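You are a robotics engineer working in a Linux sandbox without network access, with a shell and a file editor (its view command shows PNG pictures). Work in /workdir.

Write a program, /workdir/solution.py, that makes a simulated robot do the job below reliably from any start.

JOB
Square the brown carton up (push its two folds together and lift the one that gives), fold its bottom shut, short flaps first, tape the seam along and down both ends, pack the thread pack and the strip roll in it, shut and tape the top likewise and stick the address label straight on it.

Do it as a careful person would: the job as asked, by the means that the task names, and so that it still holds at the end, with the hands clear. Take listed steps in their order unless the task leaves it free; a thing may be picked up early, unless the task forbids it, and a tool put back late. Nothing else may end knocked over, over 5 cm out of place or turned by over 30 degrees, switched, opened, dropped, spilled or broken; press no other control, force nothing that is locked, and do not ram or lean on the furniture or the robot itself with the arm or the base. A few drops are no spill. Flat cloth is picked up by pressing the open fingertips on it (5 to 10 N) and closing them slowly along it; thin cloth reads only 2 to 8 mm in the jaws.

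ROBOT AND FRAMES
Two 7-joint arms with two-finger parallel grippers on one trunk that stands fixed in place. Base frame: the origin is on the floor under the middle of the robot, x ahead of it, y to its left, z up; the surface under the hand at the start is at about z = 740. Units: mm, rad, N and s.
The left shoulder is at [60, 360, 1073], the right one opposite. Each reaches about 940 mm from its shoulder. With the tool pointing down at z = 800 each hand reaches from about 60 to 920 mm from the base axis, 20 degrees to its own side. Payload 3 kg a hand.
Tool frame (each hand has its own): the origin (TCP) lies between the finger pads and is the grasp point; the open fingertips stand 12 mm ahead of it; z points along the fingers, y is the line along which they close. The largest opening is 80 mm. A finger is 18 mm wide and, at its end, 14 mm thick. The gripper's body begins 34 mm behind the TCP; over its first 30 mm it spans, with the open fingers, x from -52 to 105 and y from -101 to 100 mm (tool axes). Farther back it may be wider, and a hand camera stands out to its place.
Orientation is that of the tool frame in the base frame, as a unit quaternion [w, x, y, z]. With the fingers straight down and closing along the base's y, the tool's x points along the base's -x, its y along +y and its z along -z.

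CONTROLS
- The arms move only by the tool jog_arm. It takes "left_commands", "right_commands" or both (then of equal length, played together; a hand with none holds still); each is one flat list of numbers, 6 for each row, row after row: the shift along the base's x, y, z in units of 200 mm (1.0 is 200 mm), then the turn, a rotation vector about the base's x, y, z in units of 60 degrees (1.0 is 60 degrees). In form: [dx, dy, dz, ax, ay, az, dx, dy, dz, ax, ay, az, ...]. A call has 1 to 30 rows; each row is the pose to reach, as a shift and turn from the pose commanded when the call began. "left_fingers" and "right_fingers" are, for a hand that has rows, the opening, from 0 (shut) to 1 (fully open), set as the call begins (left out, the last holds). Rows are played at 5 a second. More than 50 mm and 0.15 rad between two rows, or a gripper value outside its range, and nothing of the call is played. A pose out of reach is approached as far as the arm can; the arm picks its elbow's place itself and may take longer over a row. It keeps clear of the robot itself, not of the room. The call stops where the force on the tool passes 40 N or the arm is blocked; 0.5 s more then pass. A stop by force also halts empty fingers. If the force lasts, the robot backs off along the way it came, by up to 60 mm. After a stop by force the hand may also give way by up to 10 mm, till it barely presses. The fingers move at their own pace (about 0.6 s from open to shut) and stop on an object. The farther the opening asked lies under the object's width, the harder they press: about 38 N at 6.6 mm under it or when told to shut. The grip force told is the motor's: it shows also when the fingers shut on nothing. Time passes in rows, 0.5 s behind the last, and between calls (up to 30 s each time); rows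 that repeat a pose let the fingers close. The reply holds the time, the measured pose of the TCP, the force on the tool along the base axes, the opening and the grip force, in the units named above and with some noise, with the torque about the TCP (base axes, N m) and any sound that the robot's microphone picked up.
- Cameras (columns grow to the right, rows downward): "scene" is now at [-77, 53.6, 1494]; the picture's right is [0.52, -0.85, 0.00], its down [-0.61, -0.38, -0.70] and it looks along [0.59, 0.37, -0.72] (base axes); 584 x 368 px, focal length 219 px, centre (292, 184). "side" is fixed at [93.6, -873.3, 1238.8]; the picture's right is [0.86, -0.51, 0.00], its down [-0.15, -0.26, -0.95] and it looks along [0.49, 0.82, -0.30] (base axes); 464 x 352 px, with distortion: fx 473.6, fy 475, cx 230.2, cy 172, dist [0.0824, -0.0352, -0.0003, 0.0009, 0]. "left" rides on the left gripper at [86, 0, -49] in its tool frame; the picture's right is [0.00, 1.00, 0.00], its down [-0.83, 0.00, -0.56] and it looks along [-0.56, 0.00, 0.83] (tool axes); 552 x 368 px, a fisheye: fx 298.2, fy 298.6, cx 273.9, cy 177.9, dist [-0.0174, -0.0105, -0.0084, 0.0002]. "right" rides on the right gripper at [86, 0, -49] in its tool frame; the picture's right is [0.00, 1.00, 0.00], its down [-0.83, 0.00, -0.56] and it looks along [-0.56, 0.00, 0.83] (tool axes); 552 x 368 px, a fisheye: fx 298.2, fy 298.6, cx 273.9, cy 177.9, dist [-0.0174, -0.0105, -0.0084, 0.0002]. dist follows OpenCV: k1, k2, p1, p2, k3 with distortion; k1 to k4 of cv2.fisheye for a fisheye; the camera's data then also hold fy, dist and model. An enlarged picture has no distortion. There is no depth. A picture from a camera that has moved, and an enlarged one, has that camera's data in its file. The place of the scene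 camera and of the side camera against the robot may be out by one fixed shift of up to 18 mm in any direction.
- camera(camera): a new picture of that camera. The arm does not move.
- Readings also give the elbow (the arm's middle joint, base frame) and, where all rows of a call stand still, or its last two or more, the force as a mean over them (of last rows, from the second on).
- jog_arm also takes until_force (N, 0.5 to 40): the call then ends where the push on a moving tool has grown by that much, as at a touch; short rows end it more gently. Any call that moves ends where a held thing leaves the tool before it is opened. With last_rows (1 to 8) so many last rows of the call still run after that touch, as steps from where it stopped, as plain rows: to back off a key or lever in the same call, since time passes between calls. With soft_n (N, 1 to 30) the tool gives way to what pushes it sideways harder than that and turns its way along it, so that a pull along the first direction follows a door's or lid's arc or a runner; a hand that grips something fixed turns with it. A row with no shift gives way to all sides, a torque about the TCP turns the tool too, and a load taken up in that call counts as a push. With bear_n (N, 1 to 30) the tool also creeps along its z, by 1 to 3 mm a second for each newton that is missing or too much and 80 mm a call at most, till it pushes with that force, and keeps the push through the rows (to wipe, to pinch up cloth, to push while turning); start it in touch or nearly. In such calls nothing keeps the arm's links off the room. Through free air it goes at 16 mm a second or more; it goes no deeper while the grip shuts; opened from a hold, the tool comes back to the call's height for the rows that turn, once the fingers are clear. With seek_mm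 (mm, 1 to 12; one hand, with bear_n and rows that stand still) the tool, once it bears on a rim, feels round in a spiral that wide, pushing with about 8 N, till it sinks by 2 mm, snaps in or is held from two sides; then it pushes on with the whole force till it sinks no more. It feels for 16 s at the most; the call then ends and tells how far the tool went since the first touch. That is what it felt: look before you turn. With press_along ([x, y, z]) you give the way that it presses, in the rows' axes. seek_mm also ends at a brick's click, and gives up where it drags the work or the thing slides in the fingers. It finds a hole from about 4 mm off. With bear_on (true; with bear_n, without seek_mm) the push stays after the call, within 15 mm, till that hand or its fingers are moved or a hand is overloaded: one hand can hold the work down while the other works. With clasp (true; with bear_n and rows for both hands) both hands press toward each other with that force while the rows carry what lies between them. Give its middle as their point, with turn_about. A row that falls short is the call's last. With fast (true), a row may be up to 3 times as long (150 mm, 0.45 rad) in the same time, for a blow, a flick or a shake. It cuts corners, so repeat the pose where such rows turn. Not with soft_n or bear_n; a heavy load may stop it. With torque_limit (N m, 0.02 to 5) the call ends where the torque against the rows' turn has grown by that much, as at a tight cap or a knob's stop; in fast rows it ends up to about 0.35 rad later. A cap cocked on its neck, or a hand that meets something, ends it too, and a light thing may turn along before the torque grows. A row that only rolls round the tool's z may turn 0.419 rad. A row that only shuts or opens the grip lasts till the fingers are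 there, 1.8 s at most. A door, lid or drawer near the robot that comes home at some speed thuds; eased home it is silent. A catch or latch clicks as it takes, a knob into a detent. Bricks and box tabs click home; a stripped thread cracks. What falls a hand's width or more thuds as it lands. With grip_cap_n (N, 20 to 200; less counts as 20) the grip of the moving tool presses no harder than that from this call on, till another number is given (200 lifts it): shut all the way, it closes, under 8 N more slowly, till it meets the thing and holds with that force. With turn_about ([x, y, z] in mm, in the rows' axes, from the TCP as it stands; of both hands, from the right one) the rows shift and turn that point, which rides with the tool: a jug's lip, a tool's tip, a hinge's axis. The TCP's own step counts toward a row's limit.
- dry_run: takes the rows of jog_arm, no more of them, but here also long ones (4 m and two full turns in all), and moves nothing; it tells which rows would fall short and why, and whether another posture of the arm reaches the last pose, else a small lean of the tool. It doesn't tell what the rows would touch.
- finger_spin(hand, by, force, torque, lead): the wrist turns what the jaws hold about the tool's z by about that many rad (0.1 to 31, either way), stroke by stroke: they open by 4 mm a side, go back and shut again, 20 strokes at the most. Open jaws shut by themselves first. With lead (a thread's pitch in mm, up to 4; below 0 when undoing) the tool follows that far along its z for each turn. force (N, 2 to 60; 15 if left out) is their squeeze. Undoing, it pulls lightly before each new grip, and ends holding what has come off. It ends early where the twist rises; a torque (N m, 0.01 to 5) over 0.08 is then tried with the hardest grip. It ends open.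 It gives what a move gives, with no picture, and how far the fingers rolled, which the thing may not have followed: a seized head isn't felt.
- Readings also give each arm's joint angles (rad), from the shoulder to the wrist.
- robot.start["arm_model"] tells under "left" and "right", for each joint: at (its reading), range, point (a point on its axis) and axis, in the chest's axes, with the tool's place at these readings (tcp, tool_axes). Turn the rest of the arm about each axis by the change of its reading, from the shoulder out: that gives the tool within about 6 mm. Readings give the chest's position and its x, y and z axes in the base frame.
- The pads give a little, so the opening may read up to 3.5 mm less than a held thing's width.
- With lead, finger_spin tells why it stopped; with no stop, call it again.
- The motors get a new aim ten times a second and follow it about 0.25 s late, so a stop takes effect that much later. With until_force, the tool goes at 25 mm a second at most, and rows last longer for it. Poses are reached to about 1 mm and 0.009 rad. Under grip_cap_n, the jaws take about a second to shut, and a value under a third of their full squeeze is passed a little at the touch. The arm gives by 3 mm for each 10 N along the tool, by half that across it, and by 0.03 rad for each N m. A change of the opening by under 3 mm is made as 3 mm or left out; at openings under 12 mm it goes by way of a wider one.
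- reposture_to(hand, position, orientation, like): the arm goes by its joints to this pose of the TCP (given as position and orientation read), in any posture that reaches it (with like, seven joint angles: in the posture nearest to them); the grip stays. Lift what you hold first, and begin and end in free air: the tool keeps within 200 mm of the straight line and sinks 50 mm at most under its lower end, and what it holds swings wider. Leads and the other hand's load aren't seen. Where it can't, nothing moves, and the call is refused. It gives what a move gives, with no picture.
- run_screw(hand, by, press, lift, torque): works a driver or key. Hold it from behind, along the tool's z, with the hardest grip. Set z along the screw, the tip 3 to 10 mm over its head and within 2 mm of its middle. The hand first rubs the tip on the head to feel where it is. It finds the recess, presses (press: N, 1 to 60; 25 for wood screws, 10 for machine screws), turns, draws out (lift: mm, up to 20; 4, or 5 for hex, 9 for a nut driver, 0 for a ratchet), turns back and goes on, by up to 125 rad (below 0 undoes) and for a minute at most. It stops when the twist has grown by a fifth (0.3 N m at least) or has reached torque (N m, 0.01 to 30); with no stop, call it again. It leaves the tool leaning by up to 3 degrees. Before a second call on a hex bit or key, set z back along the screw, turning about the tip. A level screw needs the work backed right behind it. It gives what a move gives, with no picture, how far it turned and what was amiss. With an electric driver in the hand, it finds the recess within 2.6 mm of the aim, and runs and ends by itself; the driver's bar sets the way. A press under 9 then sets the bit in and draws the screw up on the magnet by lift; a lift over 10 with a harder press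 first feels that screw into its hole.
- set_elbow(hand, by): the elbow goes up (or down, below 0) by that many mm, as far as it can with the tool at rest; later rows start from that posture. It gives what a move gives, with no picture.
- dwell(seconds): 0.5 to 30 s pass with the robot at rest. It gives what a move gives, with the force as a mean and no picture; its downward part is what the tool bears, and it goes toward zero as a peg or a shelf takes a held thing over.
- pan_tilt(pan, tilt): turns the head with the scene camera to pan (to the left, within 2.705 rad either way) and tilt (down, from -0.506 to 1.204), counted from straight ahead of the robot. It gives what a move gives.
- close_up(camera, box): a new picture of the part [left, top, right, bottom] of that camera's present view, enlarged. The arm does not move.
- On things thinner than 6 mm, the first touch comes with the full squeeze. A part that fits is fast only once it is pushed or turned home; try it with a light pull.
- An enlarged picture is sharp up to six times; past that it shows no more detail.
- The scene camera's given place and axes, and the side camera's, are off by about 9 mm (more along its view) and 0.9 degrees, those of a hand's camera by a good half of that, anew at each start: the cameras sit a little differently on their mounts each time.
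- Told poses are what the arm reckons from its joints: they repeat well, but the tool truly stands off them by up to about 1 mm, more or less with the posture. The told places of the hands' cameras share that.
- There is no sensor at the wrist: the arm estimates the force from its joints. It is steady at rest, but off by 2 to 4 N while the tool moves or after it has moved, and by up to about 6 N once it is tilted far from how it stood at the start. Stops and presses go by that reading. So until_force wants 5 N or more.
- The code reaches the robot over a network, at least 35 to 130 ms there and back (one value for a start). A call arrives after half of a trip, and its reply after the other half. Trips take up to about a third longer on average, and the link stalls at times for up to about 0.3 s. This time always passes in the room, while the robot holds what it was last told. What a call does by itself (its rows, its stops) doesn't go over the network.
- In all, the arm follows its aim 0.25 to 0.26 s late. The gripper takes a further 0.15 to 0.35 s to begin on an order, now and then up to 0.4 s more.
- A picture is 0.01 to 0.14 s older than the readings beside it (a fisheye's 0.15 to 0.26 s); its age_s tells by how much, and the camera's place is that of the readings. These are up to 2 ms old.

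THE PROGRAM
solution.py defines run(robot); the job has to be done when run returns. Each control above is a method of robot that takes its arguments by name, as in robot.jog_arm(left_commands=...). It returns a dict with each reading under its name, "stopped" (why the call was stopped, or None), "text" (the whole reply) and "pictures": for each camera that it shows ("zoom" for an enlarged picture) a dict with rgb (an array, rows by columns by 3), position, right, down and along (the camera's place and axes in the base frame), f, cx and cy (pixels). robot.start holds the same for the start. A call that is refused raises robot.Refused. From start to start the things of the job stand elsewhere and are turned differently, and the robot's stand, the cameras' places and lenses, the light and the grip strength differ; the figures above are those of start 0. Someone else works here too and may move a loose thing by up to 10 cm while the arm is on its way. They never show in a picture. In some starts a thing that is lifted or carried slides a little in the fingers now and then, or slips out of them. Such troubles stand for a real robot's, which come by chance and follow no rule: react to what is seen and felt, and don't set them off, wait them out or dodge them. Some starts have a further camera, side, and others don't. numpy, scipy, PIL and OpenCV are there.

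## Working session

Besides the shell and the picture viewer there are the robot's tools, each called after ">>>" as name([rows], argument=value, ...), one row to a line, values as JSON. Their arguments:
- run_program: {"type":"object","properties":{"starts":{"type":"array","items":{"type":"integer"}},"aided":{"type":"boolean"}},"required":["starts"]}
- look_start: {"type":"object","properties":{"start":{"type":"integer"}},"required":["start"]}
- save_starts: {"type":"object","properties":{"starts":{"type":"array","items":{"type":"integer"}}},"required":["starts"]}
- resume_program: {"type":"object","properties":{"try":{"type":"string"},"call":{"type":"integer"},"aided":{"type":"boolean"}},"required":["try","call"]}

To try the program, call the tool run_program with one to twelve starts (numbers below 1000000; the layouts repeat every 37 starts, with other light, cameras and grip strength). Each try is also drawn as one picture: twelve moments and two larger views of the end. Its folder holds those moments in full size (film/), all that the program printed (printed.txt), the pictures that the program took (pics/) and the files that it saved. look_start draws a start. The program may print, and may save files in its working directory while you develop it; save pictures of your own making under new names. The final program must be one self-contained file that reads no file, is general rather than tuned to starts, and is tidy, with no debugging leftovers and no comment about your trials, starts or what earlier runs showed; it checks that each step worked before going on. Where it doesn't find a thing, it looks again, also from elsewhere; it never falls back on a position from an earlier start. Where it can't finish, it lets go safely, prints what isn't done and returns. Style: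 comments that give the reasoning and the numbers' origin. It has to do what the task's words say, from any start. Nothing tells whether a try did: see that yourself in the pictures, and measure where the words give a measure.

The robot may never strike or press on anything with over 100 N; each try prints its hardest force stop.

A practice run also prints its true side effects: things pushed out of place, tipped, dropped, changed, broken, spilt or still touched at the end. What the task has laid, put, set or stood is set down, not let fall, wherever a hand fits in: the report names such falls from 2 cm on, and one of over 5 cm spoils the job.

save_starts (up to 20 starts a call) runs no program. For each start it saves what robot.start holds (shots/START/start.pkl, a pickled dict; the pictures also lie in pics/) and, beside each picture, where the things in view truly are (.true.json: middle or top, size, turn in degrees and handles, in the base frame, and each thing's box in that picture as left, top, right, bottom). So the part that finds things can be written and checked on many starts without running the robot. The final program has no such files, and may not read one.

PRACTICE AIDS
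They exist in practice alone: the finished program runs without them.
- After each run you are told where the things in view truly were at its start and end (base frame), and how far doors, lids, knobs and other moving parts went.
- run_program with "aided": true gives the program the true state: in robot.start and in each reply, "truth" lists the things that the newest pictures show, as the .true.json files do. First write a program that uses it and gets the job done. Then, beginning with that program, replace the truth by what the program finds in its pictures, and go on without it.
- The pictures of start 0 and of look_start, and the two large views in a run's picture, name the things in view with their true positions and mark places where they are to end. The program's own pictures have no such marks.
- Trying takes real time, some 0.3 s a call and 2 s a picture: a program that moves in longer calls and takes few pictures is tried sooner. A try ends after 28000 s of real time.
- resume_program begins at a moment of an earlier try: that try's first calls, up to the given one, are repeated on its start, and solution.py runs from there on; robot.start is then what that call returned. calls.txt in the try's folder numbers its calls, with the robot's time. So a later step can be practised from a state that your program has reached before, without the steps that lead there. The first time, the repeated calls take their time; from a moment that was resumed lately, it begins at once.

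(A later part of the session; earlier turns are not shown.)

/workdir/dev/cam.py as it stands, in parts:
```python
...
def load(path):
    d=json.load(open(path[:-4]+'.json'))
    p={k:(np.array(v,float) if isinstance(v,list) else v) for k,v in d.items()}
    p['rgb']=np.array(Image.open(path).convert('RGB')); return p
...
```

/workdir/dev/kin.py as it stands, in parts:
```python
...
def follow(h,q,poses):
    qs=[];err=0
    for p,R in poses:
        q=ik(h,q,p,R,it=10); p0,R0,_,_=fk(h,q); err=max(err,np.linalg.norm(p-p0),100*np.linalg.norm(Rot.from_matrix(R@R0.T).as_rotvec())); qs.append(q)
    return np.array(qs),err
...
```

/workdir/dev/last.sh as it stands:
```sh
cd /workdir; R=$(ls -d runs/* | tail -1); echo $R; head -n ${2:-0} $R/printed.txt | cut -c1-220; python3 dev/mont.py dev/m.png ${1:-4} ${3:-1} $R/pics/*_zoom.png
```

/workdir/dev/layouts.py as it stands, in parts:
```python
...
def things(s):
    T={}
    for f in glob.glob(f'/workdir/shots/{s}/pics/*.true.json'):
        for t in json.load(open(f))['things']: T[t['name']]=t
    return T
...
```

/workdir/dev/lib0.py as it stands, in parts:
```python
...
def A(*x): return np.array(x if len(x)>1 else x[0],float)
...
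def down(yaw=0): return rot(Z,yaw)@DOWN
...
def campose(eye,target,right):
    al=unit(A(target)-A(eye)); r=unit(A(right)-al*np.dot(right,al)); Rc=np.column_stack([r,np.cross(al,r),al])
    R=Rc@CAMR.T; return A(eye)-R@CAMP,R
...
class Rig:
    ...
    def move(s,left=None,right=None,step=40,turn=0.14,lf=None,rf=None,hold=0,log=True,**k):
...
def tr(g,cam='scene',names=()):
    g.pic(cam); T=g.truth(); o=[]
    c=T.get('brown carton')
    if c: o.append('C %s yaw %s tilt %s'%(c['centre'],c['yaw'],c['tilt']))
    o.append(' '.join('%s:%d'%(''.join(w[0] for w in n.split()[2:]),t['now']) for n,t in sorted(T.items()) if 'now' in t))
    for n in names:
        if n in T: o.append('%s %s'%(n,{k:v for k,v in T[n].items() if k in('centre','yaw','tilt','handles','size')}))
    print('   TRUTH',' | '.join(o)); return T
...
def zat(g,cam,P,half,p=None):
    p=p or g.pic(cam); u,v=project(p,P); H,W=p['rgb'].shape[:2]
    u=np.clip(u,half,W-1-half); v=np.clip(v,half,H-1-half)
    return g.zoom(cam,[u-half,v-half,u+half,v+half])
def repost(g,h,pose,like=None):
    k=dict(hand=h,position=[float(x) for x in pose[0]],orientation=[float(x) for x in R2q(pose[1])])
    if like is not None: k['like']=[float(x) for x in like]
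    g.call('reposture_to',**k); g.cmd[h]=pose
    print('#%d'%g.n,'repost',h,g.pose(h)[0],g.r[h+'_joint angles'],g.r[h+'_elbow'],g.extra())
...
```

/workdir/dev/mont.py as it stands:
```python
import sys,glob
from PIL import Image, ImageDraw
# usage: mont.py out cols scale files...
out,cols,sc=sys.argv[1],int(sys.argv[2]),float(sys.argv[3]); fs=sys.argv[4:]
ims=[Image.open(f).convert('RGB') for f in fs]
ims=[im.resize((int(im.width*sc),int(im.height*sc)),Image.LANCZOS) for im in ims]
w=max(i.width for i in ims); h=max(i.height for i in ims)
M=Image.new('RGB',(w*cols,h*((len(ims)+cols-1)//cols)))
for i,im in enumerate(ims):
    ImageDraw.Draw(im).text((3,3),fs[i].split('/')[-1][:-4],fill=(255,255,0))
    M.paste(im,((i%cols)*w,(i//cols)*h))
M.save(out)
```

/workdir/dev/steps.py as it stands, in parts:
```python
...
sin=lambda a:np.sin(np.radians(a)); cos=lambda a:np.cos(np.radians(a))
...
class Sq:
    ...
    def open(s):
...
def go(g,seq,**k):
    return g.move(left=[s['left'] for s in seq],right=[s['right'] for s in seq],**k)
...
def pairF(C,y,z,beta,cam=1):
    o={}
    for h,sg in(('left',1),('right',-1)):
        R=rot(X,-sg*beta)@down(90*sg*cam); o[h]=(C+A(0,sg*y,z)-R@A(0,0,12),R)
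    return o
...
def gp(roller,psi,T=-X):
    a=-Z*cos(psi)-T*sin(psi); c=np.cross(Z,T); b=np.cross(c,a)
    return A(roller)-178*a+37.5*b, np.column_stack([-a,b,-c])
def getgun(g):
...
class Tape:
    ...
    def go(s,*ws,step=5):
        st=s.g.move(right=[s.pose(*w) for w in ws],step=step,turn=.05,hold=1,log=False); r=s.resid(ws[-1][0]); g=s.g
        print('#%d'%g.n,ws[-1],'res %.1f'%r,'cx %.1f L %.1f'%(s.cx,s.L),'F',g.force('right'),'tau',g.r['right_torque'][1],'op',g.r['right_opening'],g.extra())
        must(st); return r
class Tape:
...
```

>>> resume_program(try="046_start5", call=237, aided=true)

```text
start 5: the program ran to its end; ended at 587 s after 87 calls; force stops 0; side effects: none; picture: runs/050_start5/film.png
truly, at the start (base frame, mm): brown carton middle [635.0, 34.0, 742.0], turned -87.0 degrees; thread pack middle [660.0, 242.0, 765.0], turned -135.0 degrees; brown carton inside top [595.0, 32.0, 813.0], turned -87.0 degrees; strip roll middle [649.0, 352.0, 765.0], turned -31.0 degrees; address label middle [835.0, 250.0, 815.0], turned -98.0 degrees; brown carton back wall middle [643.0, -106.0, 751.0], turned to 178.0 degrees (shut 90.0, open 0.0); brown carton right wall middle [644.0, -136.0, 744.0], turned to 2.0 degrees (shut 90.0, open 0.0); brown carton back bottom flap middle [562.0, -111.0, 751.0], turned to 0.0 degrees (shut 90.0, open 0.0); brown carton back top flap middle [724.0, -101.0, 751.0], turned to 0.0 degrees (shut 90.0, open 0.0); brown carton right bottom flap middle [567.0, -140.0, 744.0], turned to -0.0 degrees (shut 90.0, open 0.0); brown carton right top flap middle [722.0, -132.0, 744.0], turned to -0.0 degrees (shut 90.0, open 0.0); brown carton front bottom flap middle [554.0, 29.0, 742.0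], turned to 0.0 degrees (shut 90.0, open 0.0); brown carton front top flap middle [716.0, 38.0, 742.0], turned to 0.0 degrees (shut 90.0, open 0.0); brown carton left wall middle [633.0, 64.0, 748.0], turned to 2.0 degrees (shut 90.0, open 0.0); brown carton left bottom flap middle [556.0, 59.0, 748.0], turned to 0.0 degrees (shut 90.0, open 0.0); brown carton left top flap middle [710.0, 68.0, 748.0], turned to 0.0 degrees (shut 90.0, open 0.0)
truly, at the end (base frame, mm): brown carton middle [490.0, 100.0, 787.0], turned 0.0 degrees; thread pack middle [535.0, 49.0, 772.0], turned -178.0 degrees; strip roll middle [451.0, 18.0, 773.0], turned -118.0 degrees; address label middle [835.0, 250.0, 815.0], turned -98.0 degrees; brown carton back top flap middle [493.0, -17.0, 856.0], turned to 49.3 degrees (shut 90.0, open 0.0); brown carton front top flap middle [490.0, 73.0, 857.0], turned to 48.8 degrees (shut 90.0, open 0.0); brown carton back wall middle [493.0, -44.0, 787.0], turned to 91.1 degrees (shut 90.0, open 0.0); brown carton right top flap middle [558.0, 28.0, 831.0], turned to 87.5 degrees (shut 90.0, open 0.0); brown carton left top flap middle [425.0, 29.0, 831.0], turned to 87.4 degrees (shut 90.0, open 0.0); brown carton front bottom flap middle [490.0, 64.0, 742.0], turned to 90.1 degrees (shut 90.0, open 0.0); brown carton right wall middle [593.0, 28.0, 787.0], turned to 88.9 degrees (shut 90.0, open 0.0); brown carton left wall middle [390.0, 28.0, 787.0], turned to 88.9 degrees (shut 90.0, open 0.0); brown carton right bottom flap middle [558.0, 28.0, 746.0], turned to 89.8 degrees (shut 90.0, open 0.0); red tape gun middle [636.0, -409.0, 769.0], turned 35.0 degrees; label feeder middle [860.0, 246.0, 777.0], turned -98.0 degrees; carton leaflet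 middle [950.0, -71.0, 873.0], turned -89.0 degrees
truly, parts that move: brown carton back wall turns from 90 (shut) to 0 (open) degrees: 178 at the start, 91.1 to 178 on the way, 91.1 at the end; brown carton right wall turns from 90 (shut) to 0 (open) degrees: 2 at the start, 2 to 88.9 on the way, 88.9 at the end; brown carton back bottom flap turns from 90 (shut) to 0 (open) degrees: 0 at the start, 0 to 90.5 on the way, 90.5 at the end; brown carton back top flap turns from 90 (shut) to 0 (open) degrees: 0 at the start, -97.8 to 90.3 on the way, 49.3 at the end; brown carton right bottom flap turns from 90 (shut) to 0 (open) degrees: -0 at the start, -0 to 93.9 on the way, 89.8 at the end; brown carton right top flap turns from 90 (shut) to 0 (open) degrees: -0 at the start, -0 to 113.6 on the way, 87.5 at the end; brown carton front bottom flap turns from 90 (shut) to 0 (open) degrees: 0 at the start, 0 to 90.7 on the way, 90.1 at the end; brown carton front top flap turns from 90 (shut) to 0 (open) degrees: 0 at the start, -98.8 to 90.3 on the way, 48.8 at the end
1 2.4] F [5.4 0.4 7.1] op 80.0 ey -114.1 
   TRUTH C [496.0, 102.0, 787.0] yaw 0.0 tilt 90 | btf:-49 bw:91 fbf:90 ftf:-50 ltf:109 lw:88 rtf:113 rw:88
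   TRUTH C [496.0, 102.0, 787.0] yaw 0.0 tilt 90 | btf:-49 bw:91 fbf:90 ftf:-50 ltf:56 lw:88 rtf:58 rw:88
#56 470.4 l [499.4  70.4 843. ] err [-0.1 -0.1  1.2] F [-0.5  1.7  4.4] op 79.6 ey 294.8 
   TRUTH C [489.0, 103.0, 787.0] yaw 1.0 tilt 90 | btf:-49 bw:91 fbf:90 ftf:-50 ltf:90 lw:88 rbf:91 rtf:90 rw:88
#58 repost right [ 499.4 -182.3  928.2] [0.237, 0.19, -0.218, 2.457, 1.44, 1.292, 0.522] [199.0, -345.1, 1368.1] 
#61 484.1 r [499.6  -4.  858.3] err [0.1 0.9 2.4] F [-0.1 -2.1  4.9] op 49.9 ey -269.9 
   TRUTH C [489.0, 104.0, 787.0] yaw 1.0 tilt 90 | btf:75 bw:91 fbf:90 ftf:-50 ltf:90 lw:88 rtf:90 rw:88
#64 489.5 r [500.  -10.1 850.3] err [0.5 0.4 2.2] F [-0.3  0.4  5.9] op 49.9 ey -270.0 
   TRUTH C [489.0, 104.0, 787.0] yaw 1.0 tilt 90 | btf:84 bw:91 fbf:90 ftf:-50 ltf:89 lw:88 rbf:90 rtf:89 rw:88
#66 490.6 r [499.7  -9.4 847.2] err [0.2 1.1 2.1] F [0.2 1.6 6.2] op 49.9 ey -269.0 
   TRUTH C [489.0, 104.0, 787.0] yaw 1.0 tilt 90 | btf:89 bw:91 fbf:90 ftf:-50 ltf:89 lw:88 rbf:90 rtf:89 rw:88
#68 491.8 r [500.4  -9.2 846.4] err [0.9 1.3 4.3] F [-0.9  0.9 10.3] op 49.9 ey -269.0 
   TRUTH C [489.0, 104.0, 787.0] yaw 1.0 tilt 90 | btf:90 bw:91 fbf:90 ftf:-50 ltf:89 lw:88 rbf:90 rtf:89 rw:88
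RESUME 69
#70 repost left [499.7 243.8 927.6] [0.108, 0.202, -0.243, 2.442, 1.316, 1.368, 0.504] [203.0, 364.1, 1367.0] 
#72 502.8 l [499.7 118.7 888.3] err [0.2 0.3 0.4] F [-2.5  1.1  0.5] op 49.9 ey 321.0 
   TRUTH C [489.0, 104.0, 787.0] yaw 1.0 tilt 90 | btf:90 bw:91 fbf:90 ftf:1 ltf:90 lw:88 rbf:90 rtf:90 rw:88
#74 506.4 l [500.1  65.6 857.8] err [ 0.6 -0.3  1.9] F [-2.3 -0.7  5.2] op 49.9 ey 297.0 
   TRUTH C [489.0, 101.0, 787.0] yaw 0.0 tilt 90 | btf:90 bw:91 fbf:90 ftf:76 ltf:90 lw:88 rtf:90 rw:88
#76 508.5 l [500.5  70.5 846.9] err [ 1.  -1.   4.8] F [-2.6 -2.1 15.4] op 49.9 ey 296.8 
#76 508.5 r [500.2  -9.2 846.2] err [0.7 1.3 4.1] F [-0.1  0.1 11.3] op 49.9 ey -269.0 
   TRUTH C [489.0, 101.0, 787.0] yaw 0.0 tilt 90 | btf:90 bw:91 fbf:90 ftf:90 ltf:90 lw:88 rtf:90 rw:88
RESUME 77
   TRUTH C [489.0, 101.0, 787.0] yaw 0.0 tilt 90 | btf:49 bw:91 fbf:90 ftf:41 ltf:86 lw:88 rbf:90 rtf:87 rw:88
   TRUTH C [490.0, 100.0, 787.0] yaw 0.0 tilt 90 | btf:49 bw:91 fbf:90 ftf:48 ltf:87 lw:88 rbf:89 rtf:87 rw:88
   TRUTH C [490.0, 100.0, 787.0] yaw 0.0 tilt 90 | btf:49 bw:91 fbf:90 ftf:48 ltf:87 lw:88 rbf:89 rtf:87 rw:88
```

```bash
cd /workdir; head -22 runs/050_start5/printed.txt | cut -c1-230; tail -3 runs/050_start5/calls.txt
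```

```text
#3 383.5 l [499.7 160.9 841.1] err [ 0.2 -0.3  0.7] F [-2.  -4.   4.8] op 40.0 ey 336.0 
#3 383.5 r [ 500.4 -100.3  841.6] err [ 0.9 -0.1  1.2] F [0.  2.7 4.7] op 40.0 ey -320.2 
   TRUTH C [499.0, 102.0, 787.0] yaw 0.0 tilt 90 | bbf:90 btf:-97 bw:91 fbf:90 ftf:-98 ltf:0 lw:88 rbf:93 rtf:0 rw:88
   TRUTH C [499.0, 102.0, 787.0] yaw 0.0 tilt 90 | bbf:90 btf:-49 bw:91 fbf:90 ftf:-50 ltf:0 lw:88 rbf:93 rtf:0 rw:88
[0.003, -0.136, 0.209, 2.419, 0.035, 0.862, 0.187] [-0.003, -0.25, 0.26, 2.538, 0.086, 0.846, 0.19]
   TRUTH C [499.0, 102.0, 787.0] yaw 0.0 tilt 90 | bbf:90 btf:-49 bw:91 fbf:90 ftf:-50 ltf:0 lw:88 rbf:93 rtf:0 rw:88
#23 413.6 l [525.3  41.9 807.7] err [ 0.8 -0.6  1.7] F [-2.1 -1.1  5. ] op 37.0 ey 275.9 
   TRUTH C [498.0, 96.0, 787.0] yaw -3.0 tilt 89 | bbf:90 btf:-49 bw:91 ftf:-77 ltf:0 lw:88 rbf:93 rtf:0 rw:88 | thread pack {'centre': [540.0, 42.0, 784.0], 'size': [105.0, 38.0, 50.0], 'yaw': -180.0, 'tilt': 0}
   TRUTH C [499.0, 103.0, 787.0] yaw -1.0 tilt 90 | bbf:90 btf:-49 bw:91 ftf:-50 ltf:0 lw:88 rbf:92 rtf:0 rw:88 | thread pack {'centre': [544.0, 51.0, 775.0], 'size': [105.0, 38.0, 50.0], 'yaw': -179.0, 'tilt': 3}
   TRUTH C [499.0, 103.0, 787.0] yaw -1.0 tilt 90 | bbf:90 btf:-49 bw:91 ftf:-50 ltf:0 lw:88 rbf:92 rtf:0 rw:88
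#43 443.9 l [458.5  21.9 809.8] err [ 1.  -0.6  3.8] F [-0.5 -1.   9.2] op 52.0 ey 285.1 
   TRUTH C [499.0, 103.0, 787.0] yaw -1.0 tilt 90 | btf:-72 bw:91 fbf:90 ftf:-53 ltf:0 lw:88 rtf:0 rw:88 | strip roll {'centre': [458.0, 22.0, 784.0], 'size': [54.0, 54.0, 51.0], 'yaw': -118.0, 'tilt': 0}
   TRUTH C [498.0, 102.0, 787.0] yaw 0.0 tilt 90 | btf:-49 bw:91 fbf:90 ftf:-50 ltf:0 lw:88 rbf:92 rtf:0 rw:88 | strip roll {'centre': [457.0, 20.0, 776.0], 'size': [54.0, 54.0, 51.0], 'yaw': -119.0, 'tilt': 3}
RESUME 47
[0.216, 0.557, 0.344, 1.566, -0.211, 1.054, -0.955] [-0.11, -0.503, 0.564, 2.704, 0.335, 0.895, 1.758]
#49 456.1 l [670.1  30.6 883.7] err [ 0.6  0.1 -0.5] F [0.8 0.  0.9] op 80.0 ey 275.1 
#49 456.1 r [330.2  30.8 884.1] err [ 0.7  0.3 -0.1] F [-0.7 -1.1  1.1] op 80.0 ey -162.0 
[0.234, 0.681, 0.314, 1.607, -0.255, 0.894, -0.929] [-0.763, -0.639, 1.778, 2.417, 0.925, 0.815, 1.904]
#50 461.1 l [621.1  30.2 834.8] err [-0.4 -0.3  3.5] F [-4.5  0.5  8.3] op 80.0 ey 274.2 
#50 461.1 r [379.5  30.6 833.6] err [2.  0.1 2.4] F [5.4 0.4 7.1] op 80.0 ey -114.1 
   TRUTH C [496.0, 102.0, 787.0] yaw 0.0 tilt 90 | btf:-49 bw:91 fbf:90 ftf:-50 ltf:109 lw:88 rtf:113 rw:88
   TRUTH C [496.0, 102.0, 787.0] yaw 0.0 tilt 90 | btf:-49 bw:91 fbf:90 ftf:-50 ltf:56 lw:88 rtf:58 rw:88
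322 583.9 s dwell
323 586.9 s jog_arm
324 587.0 s camera
```

```bash
cd /workdir/dev; cat > t1.py <<'EOF'
from steps import *
np.set_printoptions(precision=2)
for h,q0,P in(('right',[0.534,-0.051,0.075,2.262,0.003,0.93,0.602],A(480,-68,1022)),('left',[-0.028,-0.185,-0.003,2.267,0,1.059,-0.03],A(546,375,1075))):
    for s in(1,-1):
        qs,err=kin.follow(h,q0,[(P,down(s*a)) for a in range(0,91,10)]); print(h,s*90,qs[-1],err)
print(kin.MODEL['left']['axis'],kin.MODEL['right']['axis'],kin.LO,kin.HI)
EOF
python3 t1.py; cat srch.py; grep -n "joint" ../runs/036_start5/printed.txt | head; python3 - <<'EOF'
import json
for l in open('/workdir/runs/036_start5/log.jsonl'):
    d=json.loads(l)
    if d['n']<9: print(d['n'],d['name'],d['r']['right_joint angles'],d['r']['right_orientation'])
EOF
```

```text
right 90 [ 0.57 -0.05  0.04  2.26  0.    0.93 -0.96] 0.03301495996339084
right -90 [ 0.48 -0.05  0.13  2.26  0.01  0.93  2.08] 9.542607386992279
left 90 [-0.15 -0.19  0.12  2.27  0.02  1.06  1.52] 0.0340180379436258
left -90 [ 0.1  -0.19 -0.12  2.27 -0.03  1.06 -1.58] 0.03421570055459828
[[0.0, 0.0, -1.0], [-0.0278, 0.9996, 0.0], [0.1837, 0.0051, -0.983], [-0.0314, 0.9995, -0.0007], [-0.8715, -0.0271, 0.4897], [-0.0311, 0.9995, -0.0002], [0.0008, 0.0002, 1.0]] [[0.0, 0.0, 1.0], [-0.5084, 0.8611, 0.0], [-0.0437, -0.0258, 0.9987], [-0.5712, 0.8208, -0.0038], [0.6594, 0.456, -0.5977], [-0.5691, 0.8223, -0.0005], [0.0001, -0.0005, -1.0]] {'left': array([-2.86, -1.73, -2.86,  0.1 , -2.86, -0.58, -3.65]), 'right': array([-2.86, -1.73, -2.86,  0.1 , -2.86, -0.58, -3.65])} {'left': array([2.86, 1.73, 2.86, 3.04, 2.86, 3.12, 2.08]), 'right': array([2.86, 1.73, 2.86, 3.04, 2.86, 3.12, 2.08])}
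from lib0 import *
import kin
np.set_printoptions(precision=2,suppress=True,linewidth=170)
def low(h,q):
    p,R,pts,ax=kin.fk(h,q); H=HULL@R.T+p
    sp=[(pts[5],60),(pts[5]+ax[5]*70,55),(pts[5]-ax[5]*70,55),(pts[6],55),(p-R[:,2]*130,55),(pts[6]-R[:,2]*40,45)]
    return H[:,2].min(),min(c[2]-r for c,r in sp)
def evalpath(h,poses,n=30,top=2):
    P=kin.dense(poses); res=[]
    for q in kin.solve_all(h,*P[0],n=n):
        qs,err=kin.follow(h,q,P)
        if err>2: continue
        F=[kin.fk(h,x) for x in qs]; pts=np.array([f[2] for f in F])
        ey=pts[:,2:4,1].max() if h=='left' else -pts[:,2:4,1].min()
        if ey>(385 if h=='left' else 520): continue
        sv=min(np.linalg.svd(kin.jac(h,x)[2]*np.r_[3,3,3,1,1,1][:,None])[1][-1] for x in qs)
        mg=min(kin.margin(h,x) for x in qs); L=np.array([low(h,x) for x in qs]).min(0)
        if pts[:,3,2].min()<1050: continue
        res.append((min(mg,.5)+sv,mg,sv,ey,L,qs[0],qs[-1],np.abs(np.diff(qs,axis=0)).sum(0).max()))
    res.sort(key=lambda r:-r[0]); return res[:top]
def show(tag,res):
    if not res: print(tag,'none'); return
    r=res[0]; print(tag,'mg %.2f sv %.2f ey %d low'%r[1:4],r[4].round(),r[5],r[6],'trav %.1f'%r[7])
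if __name__=='__main__':
  from multiprocessing import Pool
  def job(a):
    beta,cam,p0,h=a; sg=1 if h=='left' else -1; poses=[]
    for f in np.linspace(0,1,7):
        R=rot(Y,p0+90*f)@rot(X,-sg*beta)@down(-90*sg*cam)
        poses.append((A(470+45*f,20+sg*115,860+60*np.sin(np.pi*f)),R))
    return evalpath(h,poses,n=16)
  J=[(b,c,p,h) for b,c in((42,1),(55,1),(67,-1),(80,-1)) for p in(-90,-45,-20,0) for h in('left','right')]
  for j,r in zip(J,Pool(8).map(job,J)): show(str(j),r)
1 jog_arm [0.335, -0.278, -0.065, 2.443, -0.021, 0.969, 0.291] [0.003, 0.003, 1.0, 0.001]
2 jog_arm [0.527, 0.243, 0.101, 1.861, -0.03, 1.037, -0.927] [0.002, -0.706, 0.708, -0.001]
3 jog_arm [0.525, 0.333, 0.103, 1.937, -0.044, 0.869, -0.913] [0.003, -0.704, 0.71, 0.0]
4 jog_arm [0.524, 0.333, 0.103, 1.937, -0.044, 0.867, -0.915] [0.003, -0.705, 0.709, 0.0]
5 jog_arm [0.62, 0.136, -0.061, 2.222, 0.007, 0.78, 0.557] [0.003, 0.002, 1.0, 0.0]
6 jog_arm [0.62, 0.134, -0.061, 2.224, 0.007, 0.78, 0.557] [0.003, 0.002, 1.0, -0.001]
7 camera [0.62, 0.134, -0.061, 2.224, 0.007, 0.78, 0.557] [0.003, 0.002, 1.0, -0.001]
8 jog_arm [0.496, -0.161, -0.157, 2.311, -0.031, 0.984, 0.36] [0.003, 0.001, 1.0, 0.001]
```

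```bash
cd /workdir; cat > solution.py <<'EOF'
import sys,time; sys.path.insert(0,'/workdir/dev')
from steps import *
def run(robot):
    g=Rig(robot)
    try:
        cx,cy,zt=491.5,28,835.5; C=A(cx,cy,833.75)
        go(g,[pairF(C,200,120,70)],step=15,log=False)
        g.move(right=(A(480,-250,1000),down(0)),left=(A(cx-60,cy+100,1000),down(0)),lf=80,log=False)
        g.move(left=[(A(cx-67,cy,960),None),(A(cx-67,cy,zt+65),None)],log=False)
        g.move(left=(A(cx-67,cy,zt+5),None),step=4,hold=1); tr(g)
        G,yaw=getgun(g); print(G,yaw)
        repost(g,'right',gp((670,-200,960),-25),[0.45,1.0,-0.4,1.3,2,1.57,1.4])
        g.move(right=gp((cx+140,cy,zt+40),-35),log=False)
        t=Tape(g,cx+4,cy,zt); W=112
        g.move(right=gp((cx+131,cy,zt-52),-38),step=10)
        for i in range(6):
            r=t.go((W,-52,-38,-90,6),step=3)[0]; t.cx+=r
            if abs(r)<1: break
        t.cx+=.5*t.go((W,-28,-38,-90,6))[0]
        t.go((W,-3,-38,-90,6))
        t.go((W+2,10,-36),(W-2,19,-28),(97,18,-15),step=3)
        t.go((96,12,-15,0,7),(80,12,-15,0,7),step=3); zat(g,'side',A(cx+90,cy,zt),40)
        g.move(left=[((cx-67,cy,zt+32),None)],step=5)
        g.move(left=[((cx-67,cy,zt+100),None),((cx-67,230,zt+130),None)],log=False); tr(g)
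        for u,psi,f in((55,5,10),(10,12,10),(-40,12,10),(-70,25,9),(-90,42,6)):
            r=t.go((u,12,psi,0,f),step=6)[1]
            if psi<20: t.L+=.6*r; t.cx-=.6*r*sin(38)
        tr(g)
        g.move(left=[((cx+78,200,zt+100),None),((cx+78,cy,zt+80),None),((cx+78,cy,zt+26),None)],log=False)
        g.move(left=((cx+78,cy,zt+4.5),None),step=4,hold=1); tr(g)
        print('RESUME',g.n,t.cx,t.L)
        t.go((-101,12,45,0,6),step=3)
        t.go((-116,12,52),(-124,4,60),(-122,-5,62),step=3); zat(g,'side',A(cx-110,cy,zt-20),40)
        t.cx-=2
        for i in range(3):
            r=t.go((-W,-6,62,90,6),step=3)[0]; t.cx+=r
            if abs(r)<1: break
        t.cx+=.5*t.go((-W,-26,56,90,6))[0]
        t.cx+=.5*t.go((-W,-52,49,90,5.5))[0]; tr(g); zat(g,'side',A(cx-110,cy,zt-20),40)
        for psi in(46,42,38,34,30):
            t.go((-W,-52,psi,90,3))
            if 'snap' in g.r['text']: break
        t.go((-W-25,-52,psi)); tr(g)
        g.move(left=[((cx+78,cy,zt+40),None),((cx+78,cy,zt+100),None),((560,260,1050),None)],log=False)
        g.move(right=[gp((cx-140,cy,960),42),gp((500,-50,980),12),gp((670,-200,960),-25)],log=False)
        repost(g,'right',(G+Z*300,down(yaw)),[-0.5,0.2,0.4,2.0,-0.2,0.9,-0.6])
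        g.move(right=(G+Z*20,None),log=False)
        g.move(right=(G-Z*3,None),step=4,until_force=6)
        g.move(right=(None,None),rf=50,hold=3)
        g.move(right=[(G+Z*60,None),(A(520,-330,1000),down(0))],log=False)
        zat(g,'side',C,45); zat(g,'scene',C,40)
        print('RESUME',g.n)
        zat(g,'side',A(800,250,800),30)
        g.move(left=campose((680,330,900),(800,250,810),A(-80,-120,0)*-1*-1)); zat(g,'left',A(800,250,810),130)
    except Fail as e: print('FAIL',e)
EOF
```

```text
(no output)
```

>>> resume_program(try="050_start5", call=324, aided=true)

```text
start 5: the program ran to its end; ended at 723 s after 85 calls; force stops 4, the hardest at 54 N; side effects: swap roll is still touched; picture: runs/051_start5/film.png
truly, at the start (base frame, mm): brown carton middle [635.0, 34.0, 742.0], turned -87.0 degrees; thread pack middle [660.0, 242.0, 765.0], turned -135.0 degrees; brown carton inside top [595.0, 32.0, 813.0], turned -87.0 degrees; strip roll middle [649.0, 352.0, 765.0], turned -31.0 degrees; address label middle [835.0, 250.0, 815.0], turned -98.0 degrees; brown carton back wall middle [643.0, -106.0, 751.0], turned to 178.0 degrees (shut 90.0, open 0.0); brown carton right wall middle [644.0, -136.0, 744.0], turned to 2.0 degrees (shut 90.0, open 0.0); brown carton back bottom flap middle [562.0, -111.0, 751.0], turned to 0.0 degrees (shut 90.0, open 0.0); brown carton back top flap middle [724.0, -101.0, 751.0], turned to 0.0 degrees (shut 90.0, open 0.0); brown carton right bottom flap middle [567.0, -140.0, 744.0], turned to -0.0 degrees (shut 90.0, open 0.0); brown carton right top flap middle [722.0, -132.0, 744.0], turned to -0.0 degrees (shut 90.0, open 0.0); brown carton front bottom flap middle [554.0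, 29.0, 742.0], turned to 0.0 degrees (shut 90.0, open 0.0); brown carton front top flap middle [716.0, 38.0, 742.0], turned to 0.0 degrees (shut 90.0, open 0.0); brown carton left wall middle [633.0, 64.0, 748.0], turned to 2.0 degrees (shut 90.0, open 0.0); brown carton left bottom flap middle [556.0, 59.0, 748.0], turned to 0.0 degrees (shut 90.0, open 0.0); brown carton left top flap middle [710.0, 68.0, 748.0], turned to 0.0 degrees (shut 90.0, open 0.0)
truly, at the end (base frame, mm): brown carton middle [702.0, 43.0, 888.0], turned -55.0 degrees; thread pack middle [726.0, 213.0, 765.0], turned -97.0 degrees; brown carton inside top [730.0, 63.0, 814.0], turned -55.0 degrees; strip roll middle [631.0, 288.0, 765.0], turned -5.0 degrees; address label middle [835.0, 250.0, 815.0], turned -98.0 degrees; label feeder middle [860.0, 246.0, 777.0], turned -98.0 degrees; brown carton left bottom flap middle [692.0, 116.0, 814.0], turned to 94.2 degrees (shut 90.0, open 0.0); brown carton left wall middle [640.0, 123.0, 816.0], turned to 89.0 degrees (shut 90.0, open 0.0); brown carton front bottom flap middle [737.0, 68.0, 849.0], turned to 90.2 degrees (shut 90.0, open 0.0); brown carton back bottom flap middle [735.0, 63.0, 777.0], turned to 90.1 degrees (shut 90.0, open 0.0); brown carton left top flap middle [603.0, 63.0, 821.0], turned to 50.1 degrees (shut 90.0, open 0.0); red tape gun middle [638.0, -410.0, 769.0], turned 35.0 degrees; brown carton back wall middle [695.0, 36.0, 745.0], turned to 91.0 degrees (shut 90.0, open 0.0); brown carton right bottom flap middle [770.0, 9.0, 813.0], turned to 91.4 degrees (shut 90.0, open 0.0); brown carton front top flap middle [638.0, -2.0, 904.0], turned to -17.5 degrees (shut 90.0, open 0.0); brown carton back top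 flap middle [629.0, -11.0, 745.0], turned to -8.8 degrees (shut 90.0, open 0.0)
truly, parts that move: brown carton back wall turns from 90 (shut) to 0 (open) degrees: 178 at the start, 91 to 178 on the way, 91 at the end; brown carton right wall turns from 90 (shut) to 0 (open) degrees: 2 at the start, 2 to 89 on the way, 89 at the end; brown carton back bottom flap turns from 90 (shut) to 0 (open) degrees: 0 at the start, 0 to 90.5 on the way, 90.1 at the end; brown carton back top flap turns from 90 (shut) to 0 (open) degrees: 0 at the start, -97.8 to 5.4 on the way, -8.8 at the end; brown carton right bottom flap turns from 90 (shut) to 0 (open) degrees: -0 at the start, -0 to 93.9 on the way, 91.4 at the end; brown carton right top flap turns from 90 (shut) to 0 (open) degrees: -0 at the start, -4 to 0.4 on the way, -0.4 at the end; brown carton front bottom flap turns from 90 (shut) to 0 (open) degrees: 0 at the start, 0 to 90.7 on the way, 90.2 at the end; brown carton front top flap turns from 90 (shut) to 0 (open) degrees: 0 at the start, -98.8 to 3.3 on the way, -17.5 at the end
 at -106.9 -1.8 cx 467.2 L 172.6 F [-0.8 -0.9 -1.6] tau 0.36 op 22.1 
#46 [-112.   -6.   62.   90.    6.] at -107.6 -2.4 cx 472.3 L 172.6 F [-0.5 -1.3 -2.1] tau 0.38 op 22.1 
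#47 [-112.   -6.   62.   90.    6.] at -107.2 -2.3 cx 476.7 L 172.6 F [-0.4 -0.6 -3. ] tau 0.37 op 22.1 
#48 [-112.  -26.   56.   90.    6.] at -106.0 -22.3 cx 481.5 L 172.6 F [ 0.1 -0.8 -2.4] tau 0.43 op 22.1 
#49 [-112.   -52.    49.    90.     5.5] at -106.5 -48.7 cx 484.5 L 172.6 F [ 0.   0.8 -3. ] tau 0.47 op 22.1 
   TRUTH C [717.0, 38.0, 889.0] yaw -63.0 tilt 175 | bbf:90 btf:5 bw:91 ftf:3 lbf:94 ltf:50 lw:89 rtf:0 rw:89
#53 [-112.  -52.   46.   90.    3.] at -108.3 -49.4 cx 487.2 L 172.6 F [ 0.5 -1.1 -3. ] tau 0.41 op 22.1 
#54 [-112.  -52.   42.   90.    3.] at -107.9 -50.2 cx 487.2 L 172.6 F [-1.6  2.3 -3.2] tau 0.45 op 22.1 
#55 [-112.  -52.   38.   90.    3.] at -108.1 -50.0 cx 487.2 L 172.6 F [ 1.3  0.1 -3.5] tau 0.41 op 22.1 
#56 [-112.  -52.   34.   90.    3.] at -107.3 -50.4 cx 487.2 L 172.6 F [-1.1 -1.6 -4.7] tau 0.36 op 22.1 
#57 [-112.  -52.   30.   90.    3.] at -108.7 -51.0 cx 487.2 L 172.6 F [ 0.9 -1.  -2.7] tau 0.36 op 22.1 
#58 [-137.  -52.   30.] at -137.3 -52.3 cx 487.2 L 172.6 F [-2.7  0.7 -2. ] tau 0.34 op 22.1 
   TRUTH C [717.0, 38.0, 889.0] yaw -63.0 tilt 175 | bbf:90 btf:5 bw:91 ftf:3 lbf:94 ltf:50 lw:89 rtf:0 rw:89
#62 repost right [ 615.8 -445.  1070.1] [-0.417, 0.047, 0.269, 2.014, -0.014, 1.084, -0.747] [155.1, -377.8, 1384.9] 
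#64 705.8 r [ 616.1 -445.1  770.2] err [0. 0. 0.] F [ 0.6 -0.5 -3.2] op 22.1 ey -425.0 stopped in row 6 (right hand): TOUCH
#65 707.6 r [ 616.1 -445.1  770.1] err [ 0.   0.  -0.1] F [ 1.5 -1.2 -0.7] op 49.9 ey -425.0 
RESUME 70
  elbow [297.9, 396.0, 1293.9] [-0.161, 0.574, 0.024, 2.073, 1.831, 1.182, 0.045] left hand out of reach, approached as far as the arm can: row 1
  elbow [308.0, 402.1, 1282.0] [-0.185, 0.623, 0.051, 2.065, 1.941, 1.208, 0.058] left hand out of reach, approached as far as the arm can: row 1
  elbow [316.0, 406.9, 1270.1] [-0.206, 0.668, 0.075, 2.056, 2.047, 1.229, 0.07] left hand out of reach, approached as far as the arm can: row 1
  elbow [324.8, 412.0, 1256.9] [-0.227, 0.719, 0.106, 2.044, 2.154, 1.253, 0.089] left hand out of reach, approached as far as the arm can: row 1
  elbow [331.9, 418.0, 1243.8] [-0.25, 0.768, 0.14, 2.032, 2.26, 1.279, 0.106] left hand out of reach, approached as far as the arm can: row 1
#83 723.1 l [723.8 301.1 818.8] err [0.3 0.1 2.8] F [-0.8  0.1  9.1] op 79.8 ey 420.9
```

```bash
cd /workdir; sh dev/last.sh 4 45 0.8
```

```text
runs/051_start5
#4 591.3 l [424.6  26.9 842.4] err [ 0.1 -1.1  1.9] F [-0.9 -0.5  5.2] op 79.8 ey 270.1 
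   TRUTH C [533.0, 161.0, 887.0] yaw -79.0 tilt 177 | btf:-6 bw:91 ftf:-50 lbf:94 ltf:50 lw:89 rtf:-1
   TRUTH C [533.0, 161.0, 887.0] yaw -79.0 tilt 177 | btf:-6 bw:91 ftf:-50 lbf:94 ltf:50 lw:89 rtf:-1 rw:89 | red tape gun {'centre': [636.0, -409.0, 769.0], 'size': [307.0, 125.0, 58.0], 'yaw': 35.0, 'tilt': 0, 'handles
#8 repost right [ 615.9 -445.2  919.9] [-1.038, 0.403, 0.909, 2.145, -0.447, 0.796, -0.457] [202.8, -474.0, 1344.1] 
#11 600.5 r [ 615.4 -444.6  770.2] err [-0.5  0.3  0.2] F [-0.2 -0.4  2.1] op 22.1 ey -512.2 
#12 603.7 r [ 615.6 -444.7 1070. ] err [-0.3  0.2  0. ] F [ 0.7 -1.7 -3.9] op 22.1 ey -399.1 
[ 615.9 -444.9  770. ] 35.0
#13 repost right [ 779.  -200.2 1105.5] [0.234, 0.756, -0.459, 1.368, 1.794, 1.822, 1.511] [332.0, -333.0, 1252.0] 
#15 613.6 r [761.6  28.1 900.5] err [-0.   0.1 -0.2] F [-1.5 -0.5 -2.1] op 22.1 ey -241.1 
#16 [112. -52. -38. -90.   6.] at 107.0 -48.8 cx 495.5 L 178.0 F [ 1.4 -0.5 -2.3] tau -0.04 op 22.1 
#17 [112. -52. -38. -90.   6.] at 107.4 -48.6 cx 490.5 L 178.0 F [ 1.   0.8 -3.4] tau -0.03 op 22.1 
#18 [112. -52. -38. -90.   6.] at 107.0 -48.7 cx 485.9 L 178.0 F [-0.9 -0.3 -2.4] tau 0.01 op 22.1 
#19 [112. -52. -38. -90.   6.] at 107.9 -48.6 cx 480.9 L 178.0 F [-0.1 -0.1 -2.4] tau 0.0 op 22.1 
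#20 [112. -52. -38. -90.   6.] at 107.6 -48.9 cx 476.8 L 178.0 F [-0.6 -0.1 -1.5] tau 0.03 op 22.1 
#21 [112. -52. -38. -90.   6.] at 107.6 -48.4 cx 472.4 L 178.0 F [ 0.7  1.1 -4. ] tau 0.05 op 22.1 
#22 [112. -28. -38. -90.   6.] at 107.6 -24.3 cx 468.0 L 178.0 F [-0.5 -0.3 -4.1] tau -0.06 op 22.1 
#23 [112.  -3. -38. -90.   6.] at 107.5 0.5 cx 465.8 L 178.0 F [-0.8  0.5 -3.2] tau 0.08 op 22.1 
#25 [ 97.  18. -15.] at 97.2 17.8 cx 465.8 L 178.0 F [ 0.2 -0.3 -1.5] tau 0.14 op 22.1 
#26 [ 80.  12. -15.   0.   7.] at 84.8 8.0 cx 465.8 L 178.0 F [ 1.5 -1.7 -2.4] tau 0.03 op 22.1 
#29 639.3 l [424.2  27.6 868.3] err [-0.3 -0.4  0.8] F [ 0.8 -0.5 -0.4] op 79.8 ey 280.1 
   TRUTH C [544.0, 165.0, 890.0] yaw -77.0 tilt 173 | bbf:90 btf:-16 bw:91 fbf:90 ftf:-49 lbf:94 ltf:50 lw:89 rbf:91 rtf:0 rw:89
#32 [55. 12.  5.  0. 10.] at 56.5 9.1 cx 465.8 L 178.0 F [-0.2  1.  -3.4] tau 0.24 op 22.1 
#33 [10. 12. 12.  0. 10.] at 9.8 8.8 cx 466.9 L 176.3 F [ 0.5 -0.4 -3.3] tau 0.3 op 22.1 
#34 [-40.  12.  12.   0.  10.] at -40.3 9.1 cx 468.1 L 174.3 F [ 0.1  0.8 -2.2] tau 0.28 op 22.1 
#35 [-70.  12.  25.   0.   9.] at -72.8 8.2 cx 469.2 L 172.6 F [ 0.8  0.8 -3.4] tau 0.29 op 22.1 
#36 [-90.  12.  42.   0.   6.] at -93.0 8.6 cx 469.2 L 172.6 F [ 0.5 -0.5 -2.4] tau 0.34 op 22.1 
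   TRUTH C [537.0, 178.0, 890.0] yaw -83.0 tilt 172 | bbf:90 btf:-17 bw:91 fbf:90 ftf:-49 lbf:94 ltf:50 lw:89 rbf:91 rtf:0 rw:89
#39 662.6 l [570.   27.2 843.6] err [ 0.5 -0.8  3.6] F [-1.7 -1.4  6.7] op 79.8 ey 250.0 
   TRUTH C [717.0, 38.0, 889.0] yaw -63.0 tilt 175 | bbf:90 btf:5 bw:91 fbf:90 ftf:3 lbf:94 ltf:50 lw:89 rtf:0 rw:89
RESUME 40 469.1692765203542 172.58182974768198
#41 [-101.   12.   45.    0.    6.] at -104.2 8.0 cx 469.2 L 172.6 F [ 0.6 -0.3 -3.4] tau 0.35 op 22.1 
#42 [-122.   -5.   62.] at -121.8 -5.0 cx 469.2 L 172.6 F [-0.2  0.1 -3.2] tau 0.42 op 22.1 
#45 [-112.   -6.   62.   90.    6.] at -106.9 -1.8 cx 467.2 L 172.6 F [-0.8 -0.9 -1.6] tau 0.36 op 22.1 
#46 [-112.   -6.   62.   90.    6.] at -107.6 -2.4 cx 472.3 L 172.6 F [-0.5 -1.3 -2.1] tau 0.38 op 22.1 
#47 [-112.   -6.   62.   90.    6.] at -107.2 -2.3 cx 476.7 L 172.6 F [-0.4 -0.6 -3. ] tau 0.37 op 22.1 
#48 [-112.  -26.   56.   90.    6.] at -106.0 -22.3 cx 481.5 L 172.6 F [ 0.1 -0.8 -2.4] tau 0.43 op 22.1 
#49 [-112.   -52.    49.    90.     5.5] at -106.5 -48.7 cx 484.5 L 172.6 F [ 0.   0.8 -3. ] tau 0.47 op 22.1 
   TRUTH C [717.0, 38.0, 889.0] yaw -63.0 tilt 175 | bbf:90 btf:5 bw:91 ftf:3 lbf:94 ltf:50 lw:89 rtf:0 rw:89
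#53 [-112.  -52.   46.   90.    3.] at -108.3 -49.4 cx 487.2 L 172.6 F [ 0.5 -1.1 -3. ] tau 0.41 op 22.1 
#54 [-112.  -52.   42.   90.    3.] at -107.9 -50.2 cx 487.2 L 172.6 F [-1.6  2.3 -3.2] tau 0.45 op 22.1 
#55 [-112.  -52.   38.   90.    3.] at -108.1 -50.0 cx 487.2 L 172.6 F [ 1.3  0.1 -3.5] tau 0.41 op 22.1 
#56 [-112.  -52.   34.   90.    3.] at -107.3 -50.4 cx 487.2 L 172.6 F [-1.1 -1.6 -4.7] tau 0.36 op 22.1 
#57 [-112.  -52.   30.   90.    3.] at -108.7 -51.0 cx 487.2 L 172.6 F [ 0.9 -1.  -2.7] tau 0.36 op 22.1 
#58 [-137.  -52.   30.] at -137.3 -52.3 cx 487.2 L 172.6 F [-2.7  0.7 -2. ] tau 0.34 op 22.1 
   TRUTH C [717.0, 38.0, 889.0] yaw -63.0 tilt 175 | bbf:90 btf:5 bw:91 ftf:3 lbf:94 ltf:50 lw:89 rtf:0 rw:89
```

View /workdir/dev/m.png

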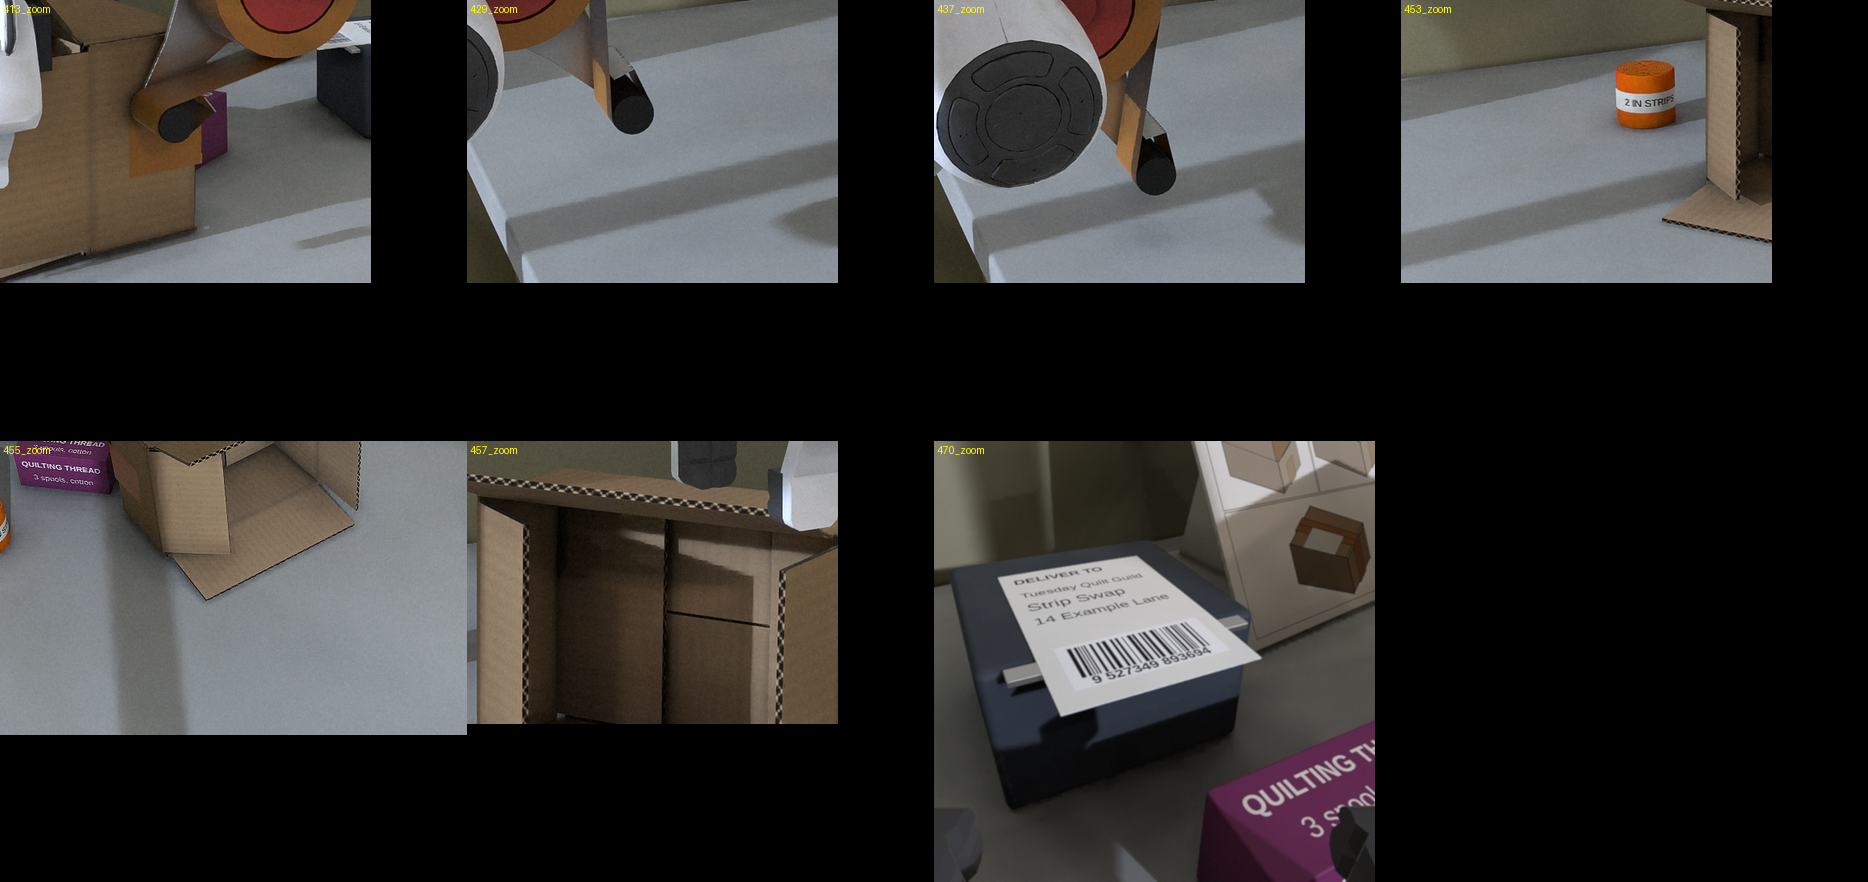

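```bash
cd /workdir; diff <(head -324 runs/050_start5/calls.txt) <(head -324 runs/051_start5/calls.txt) | head -20; head -3 runs/051_start5/calls.txt; python3 -c "
from PIL import Image
im=Image.open('runs/051_start5/film.png'); print(im.size); im.crop((0,0,im.width,int(im.height*.6))).resize((1200,int(im.height*.6*1200/im.width))).save('dev/m.png')"
```

```text
258,324c258,324
< 258 407.9 s jog_arm
< 259 410.3 s jog_arm
< 260 413.6 s jog_arm
< 261 413.7 s camera
< 262 416.4 s jog_arm
< 263 419.5 s jog_arm
< 264 419.6 s camera
< 265 419.7 s camera
< 266 422.8 s jog_arm
< 267 423.8 s jog_arm
< 268 423.9 s camera
< 269 424.9 s jog_arm
< 270 425.0 s camera
< 271 426.0 s jog_arm
< 272 426.1 s camera
< 273 427.2 s jog_arm
< 274 427.3 s camera
< 275 428.7 s jog_arm
< 276 432.3 s jog_arm
1 1.2 s pan_tilt
2 4.5 s jog_arm
3 6.0 s jog_arm
(1280, 1000)
```

View /workdir/dev/m.png

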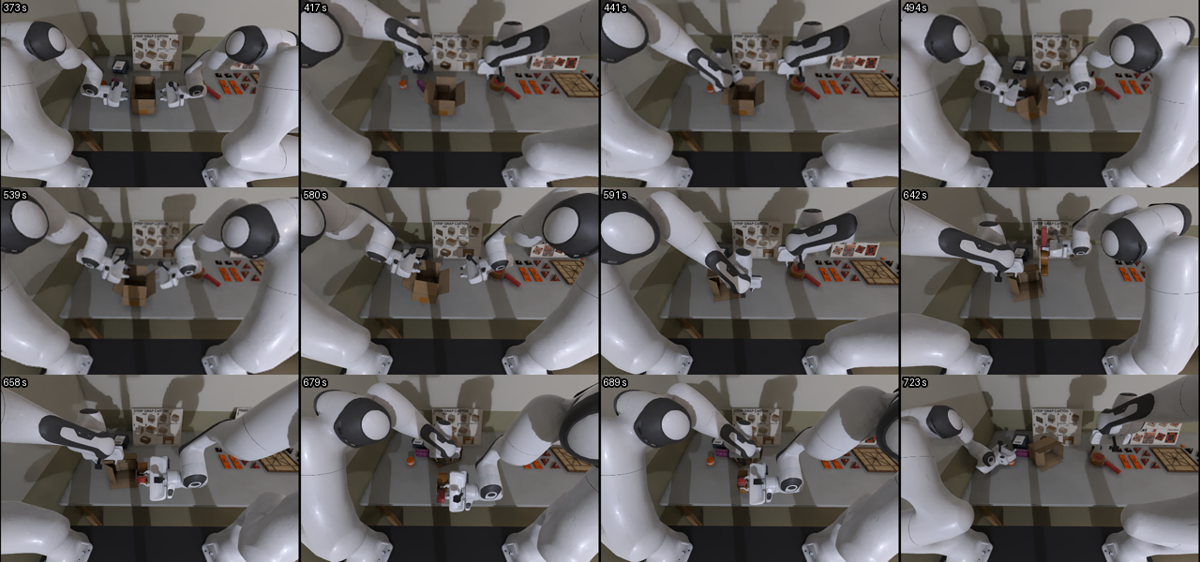

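```bash
cd /workdir/dev; python3 - <<'EOF'
from layouts import things
import pickle,numpy as np
from PIL import Image
S=set()
for s in range(37):
    T=things(s); st=pickle.load(open(f'../shots/{s}/start.pkl','rb'))
    S.add((tuple(T['brown carton']['foot_top_z']),tuple(T['brown carton']['size']),tuple(T.get('thread pack',{}).get('size',())),tuple(T.get('strip roll',{}).get('size',())),tuple(T.get('address label',{}).get('size',())),T.get('address label',{}).get('centre',[0,0,0])[2]))
    if s%4==0: print(s,st['left_position'],st['right_position'],st['chest position'],list(st['pictures']),st['pictures']['scene']['f'],st['pictures']['left']['f'],st['pictures']['scene']['rgb'].shape,st['pictures']['left']['rgb'].shape)
for x in S: print(x)
M=Image.new('RGB',(6*300,6*200))
for s in range(36):
    im=Image.open(f'../shots/{s}/pics/000_right.png').resize((300,200)); M.paste(im,(s%6*300,s//6*200))
M.save('m.png')
EOF
```

```text
0 [546.0, 375.1, 1075.6] [479.7, -67.8, 1022.5] [-0.1, 0.0, 1073.1] ['scene', 'right', 'left', 'side'] 219.0 298.2 (368, 584, 3) (368, 552, 3)Traceback (most recent call last):
  File "<stdin>", line 7, in <module>
KeyError: 'brown carton'
```

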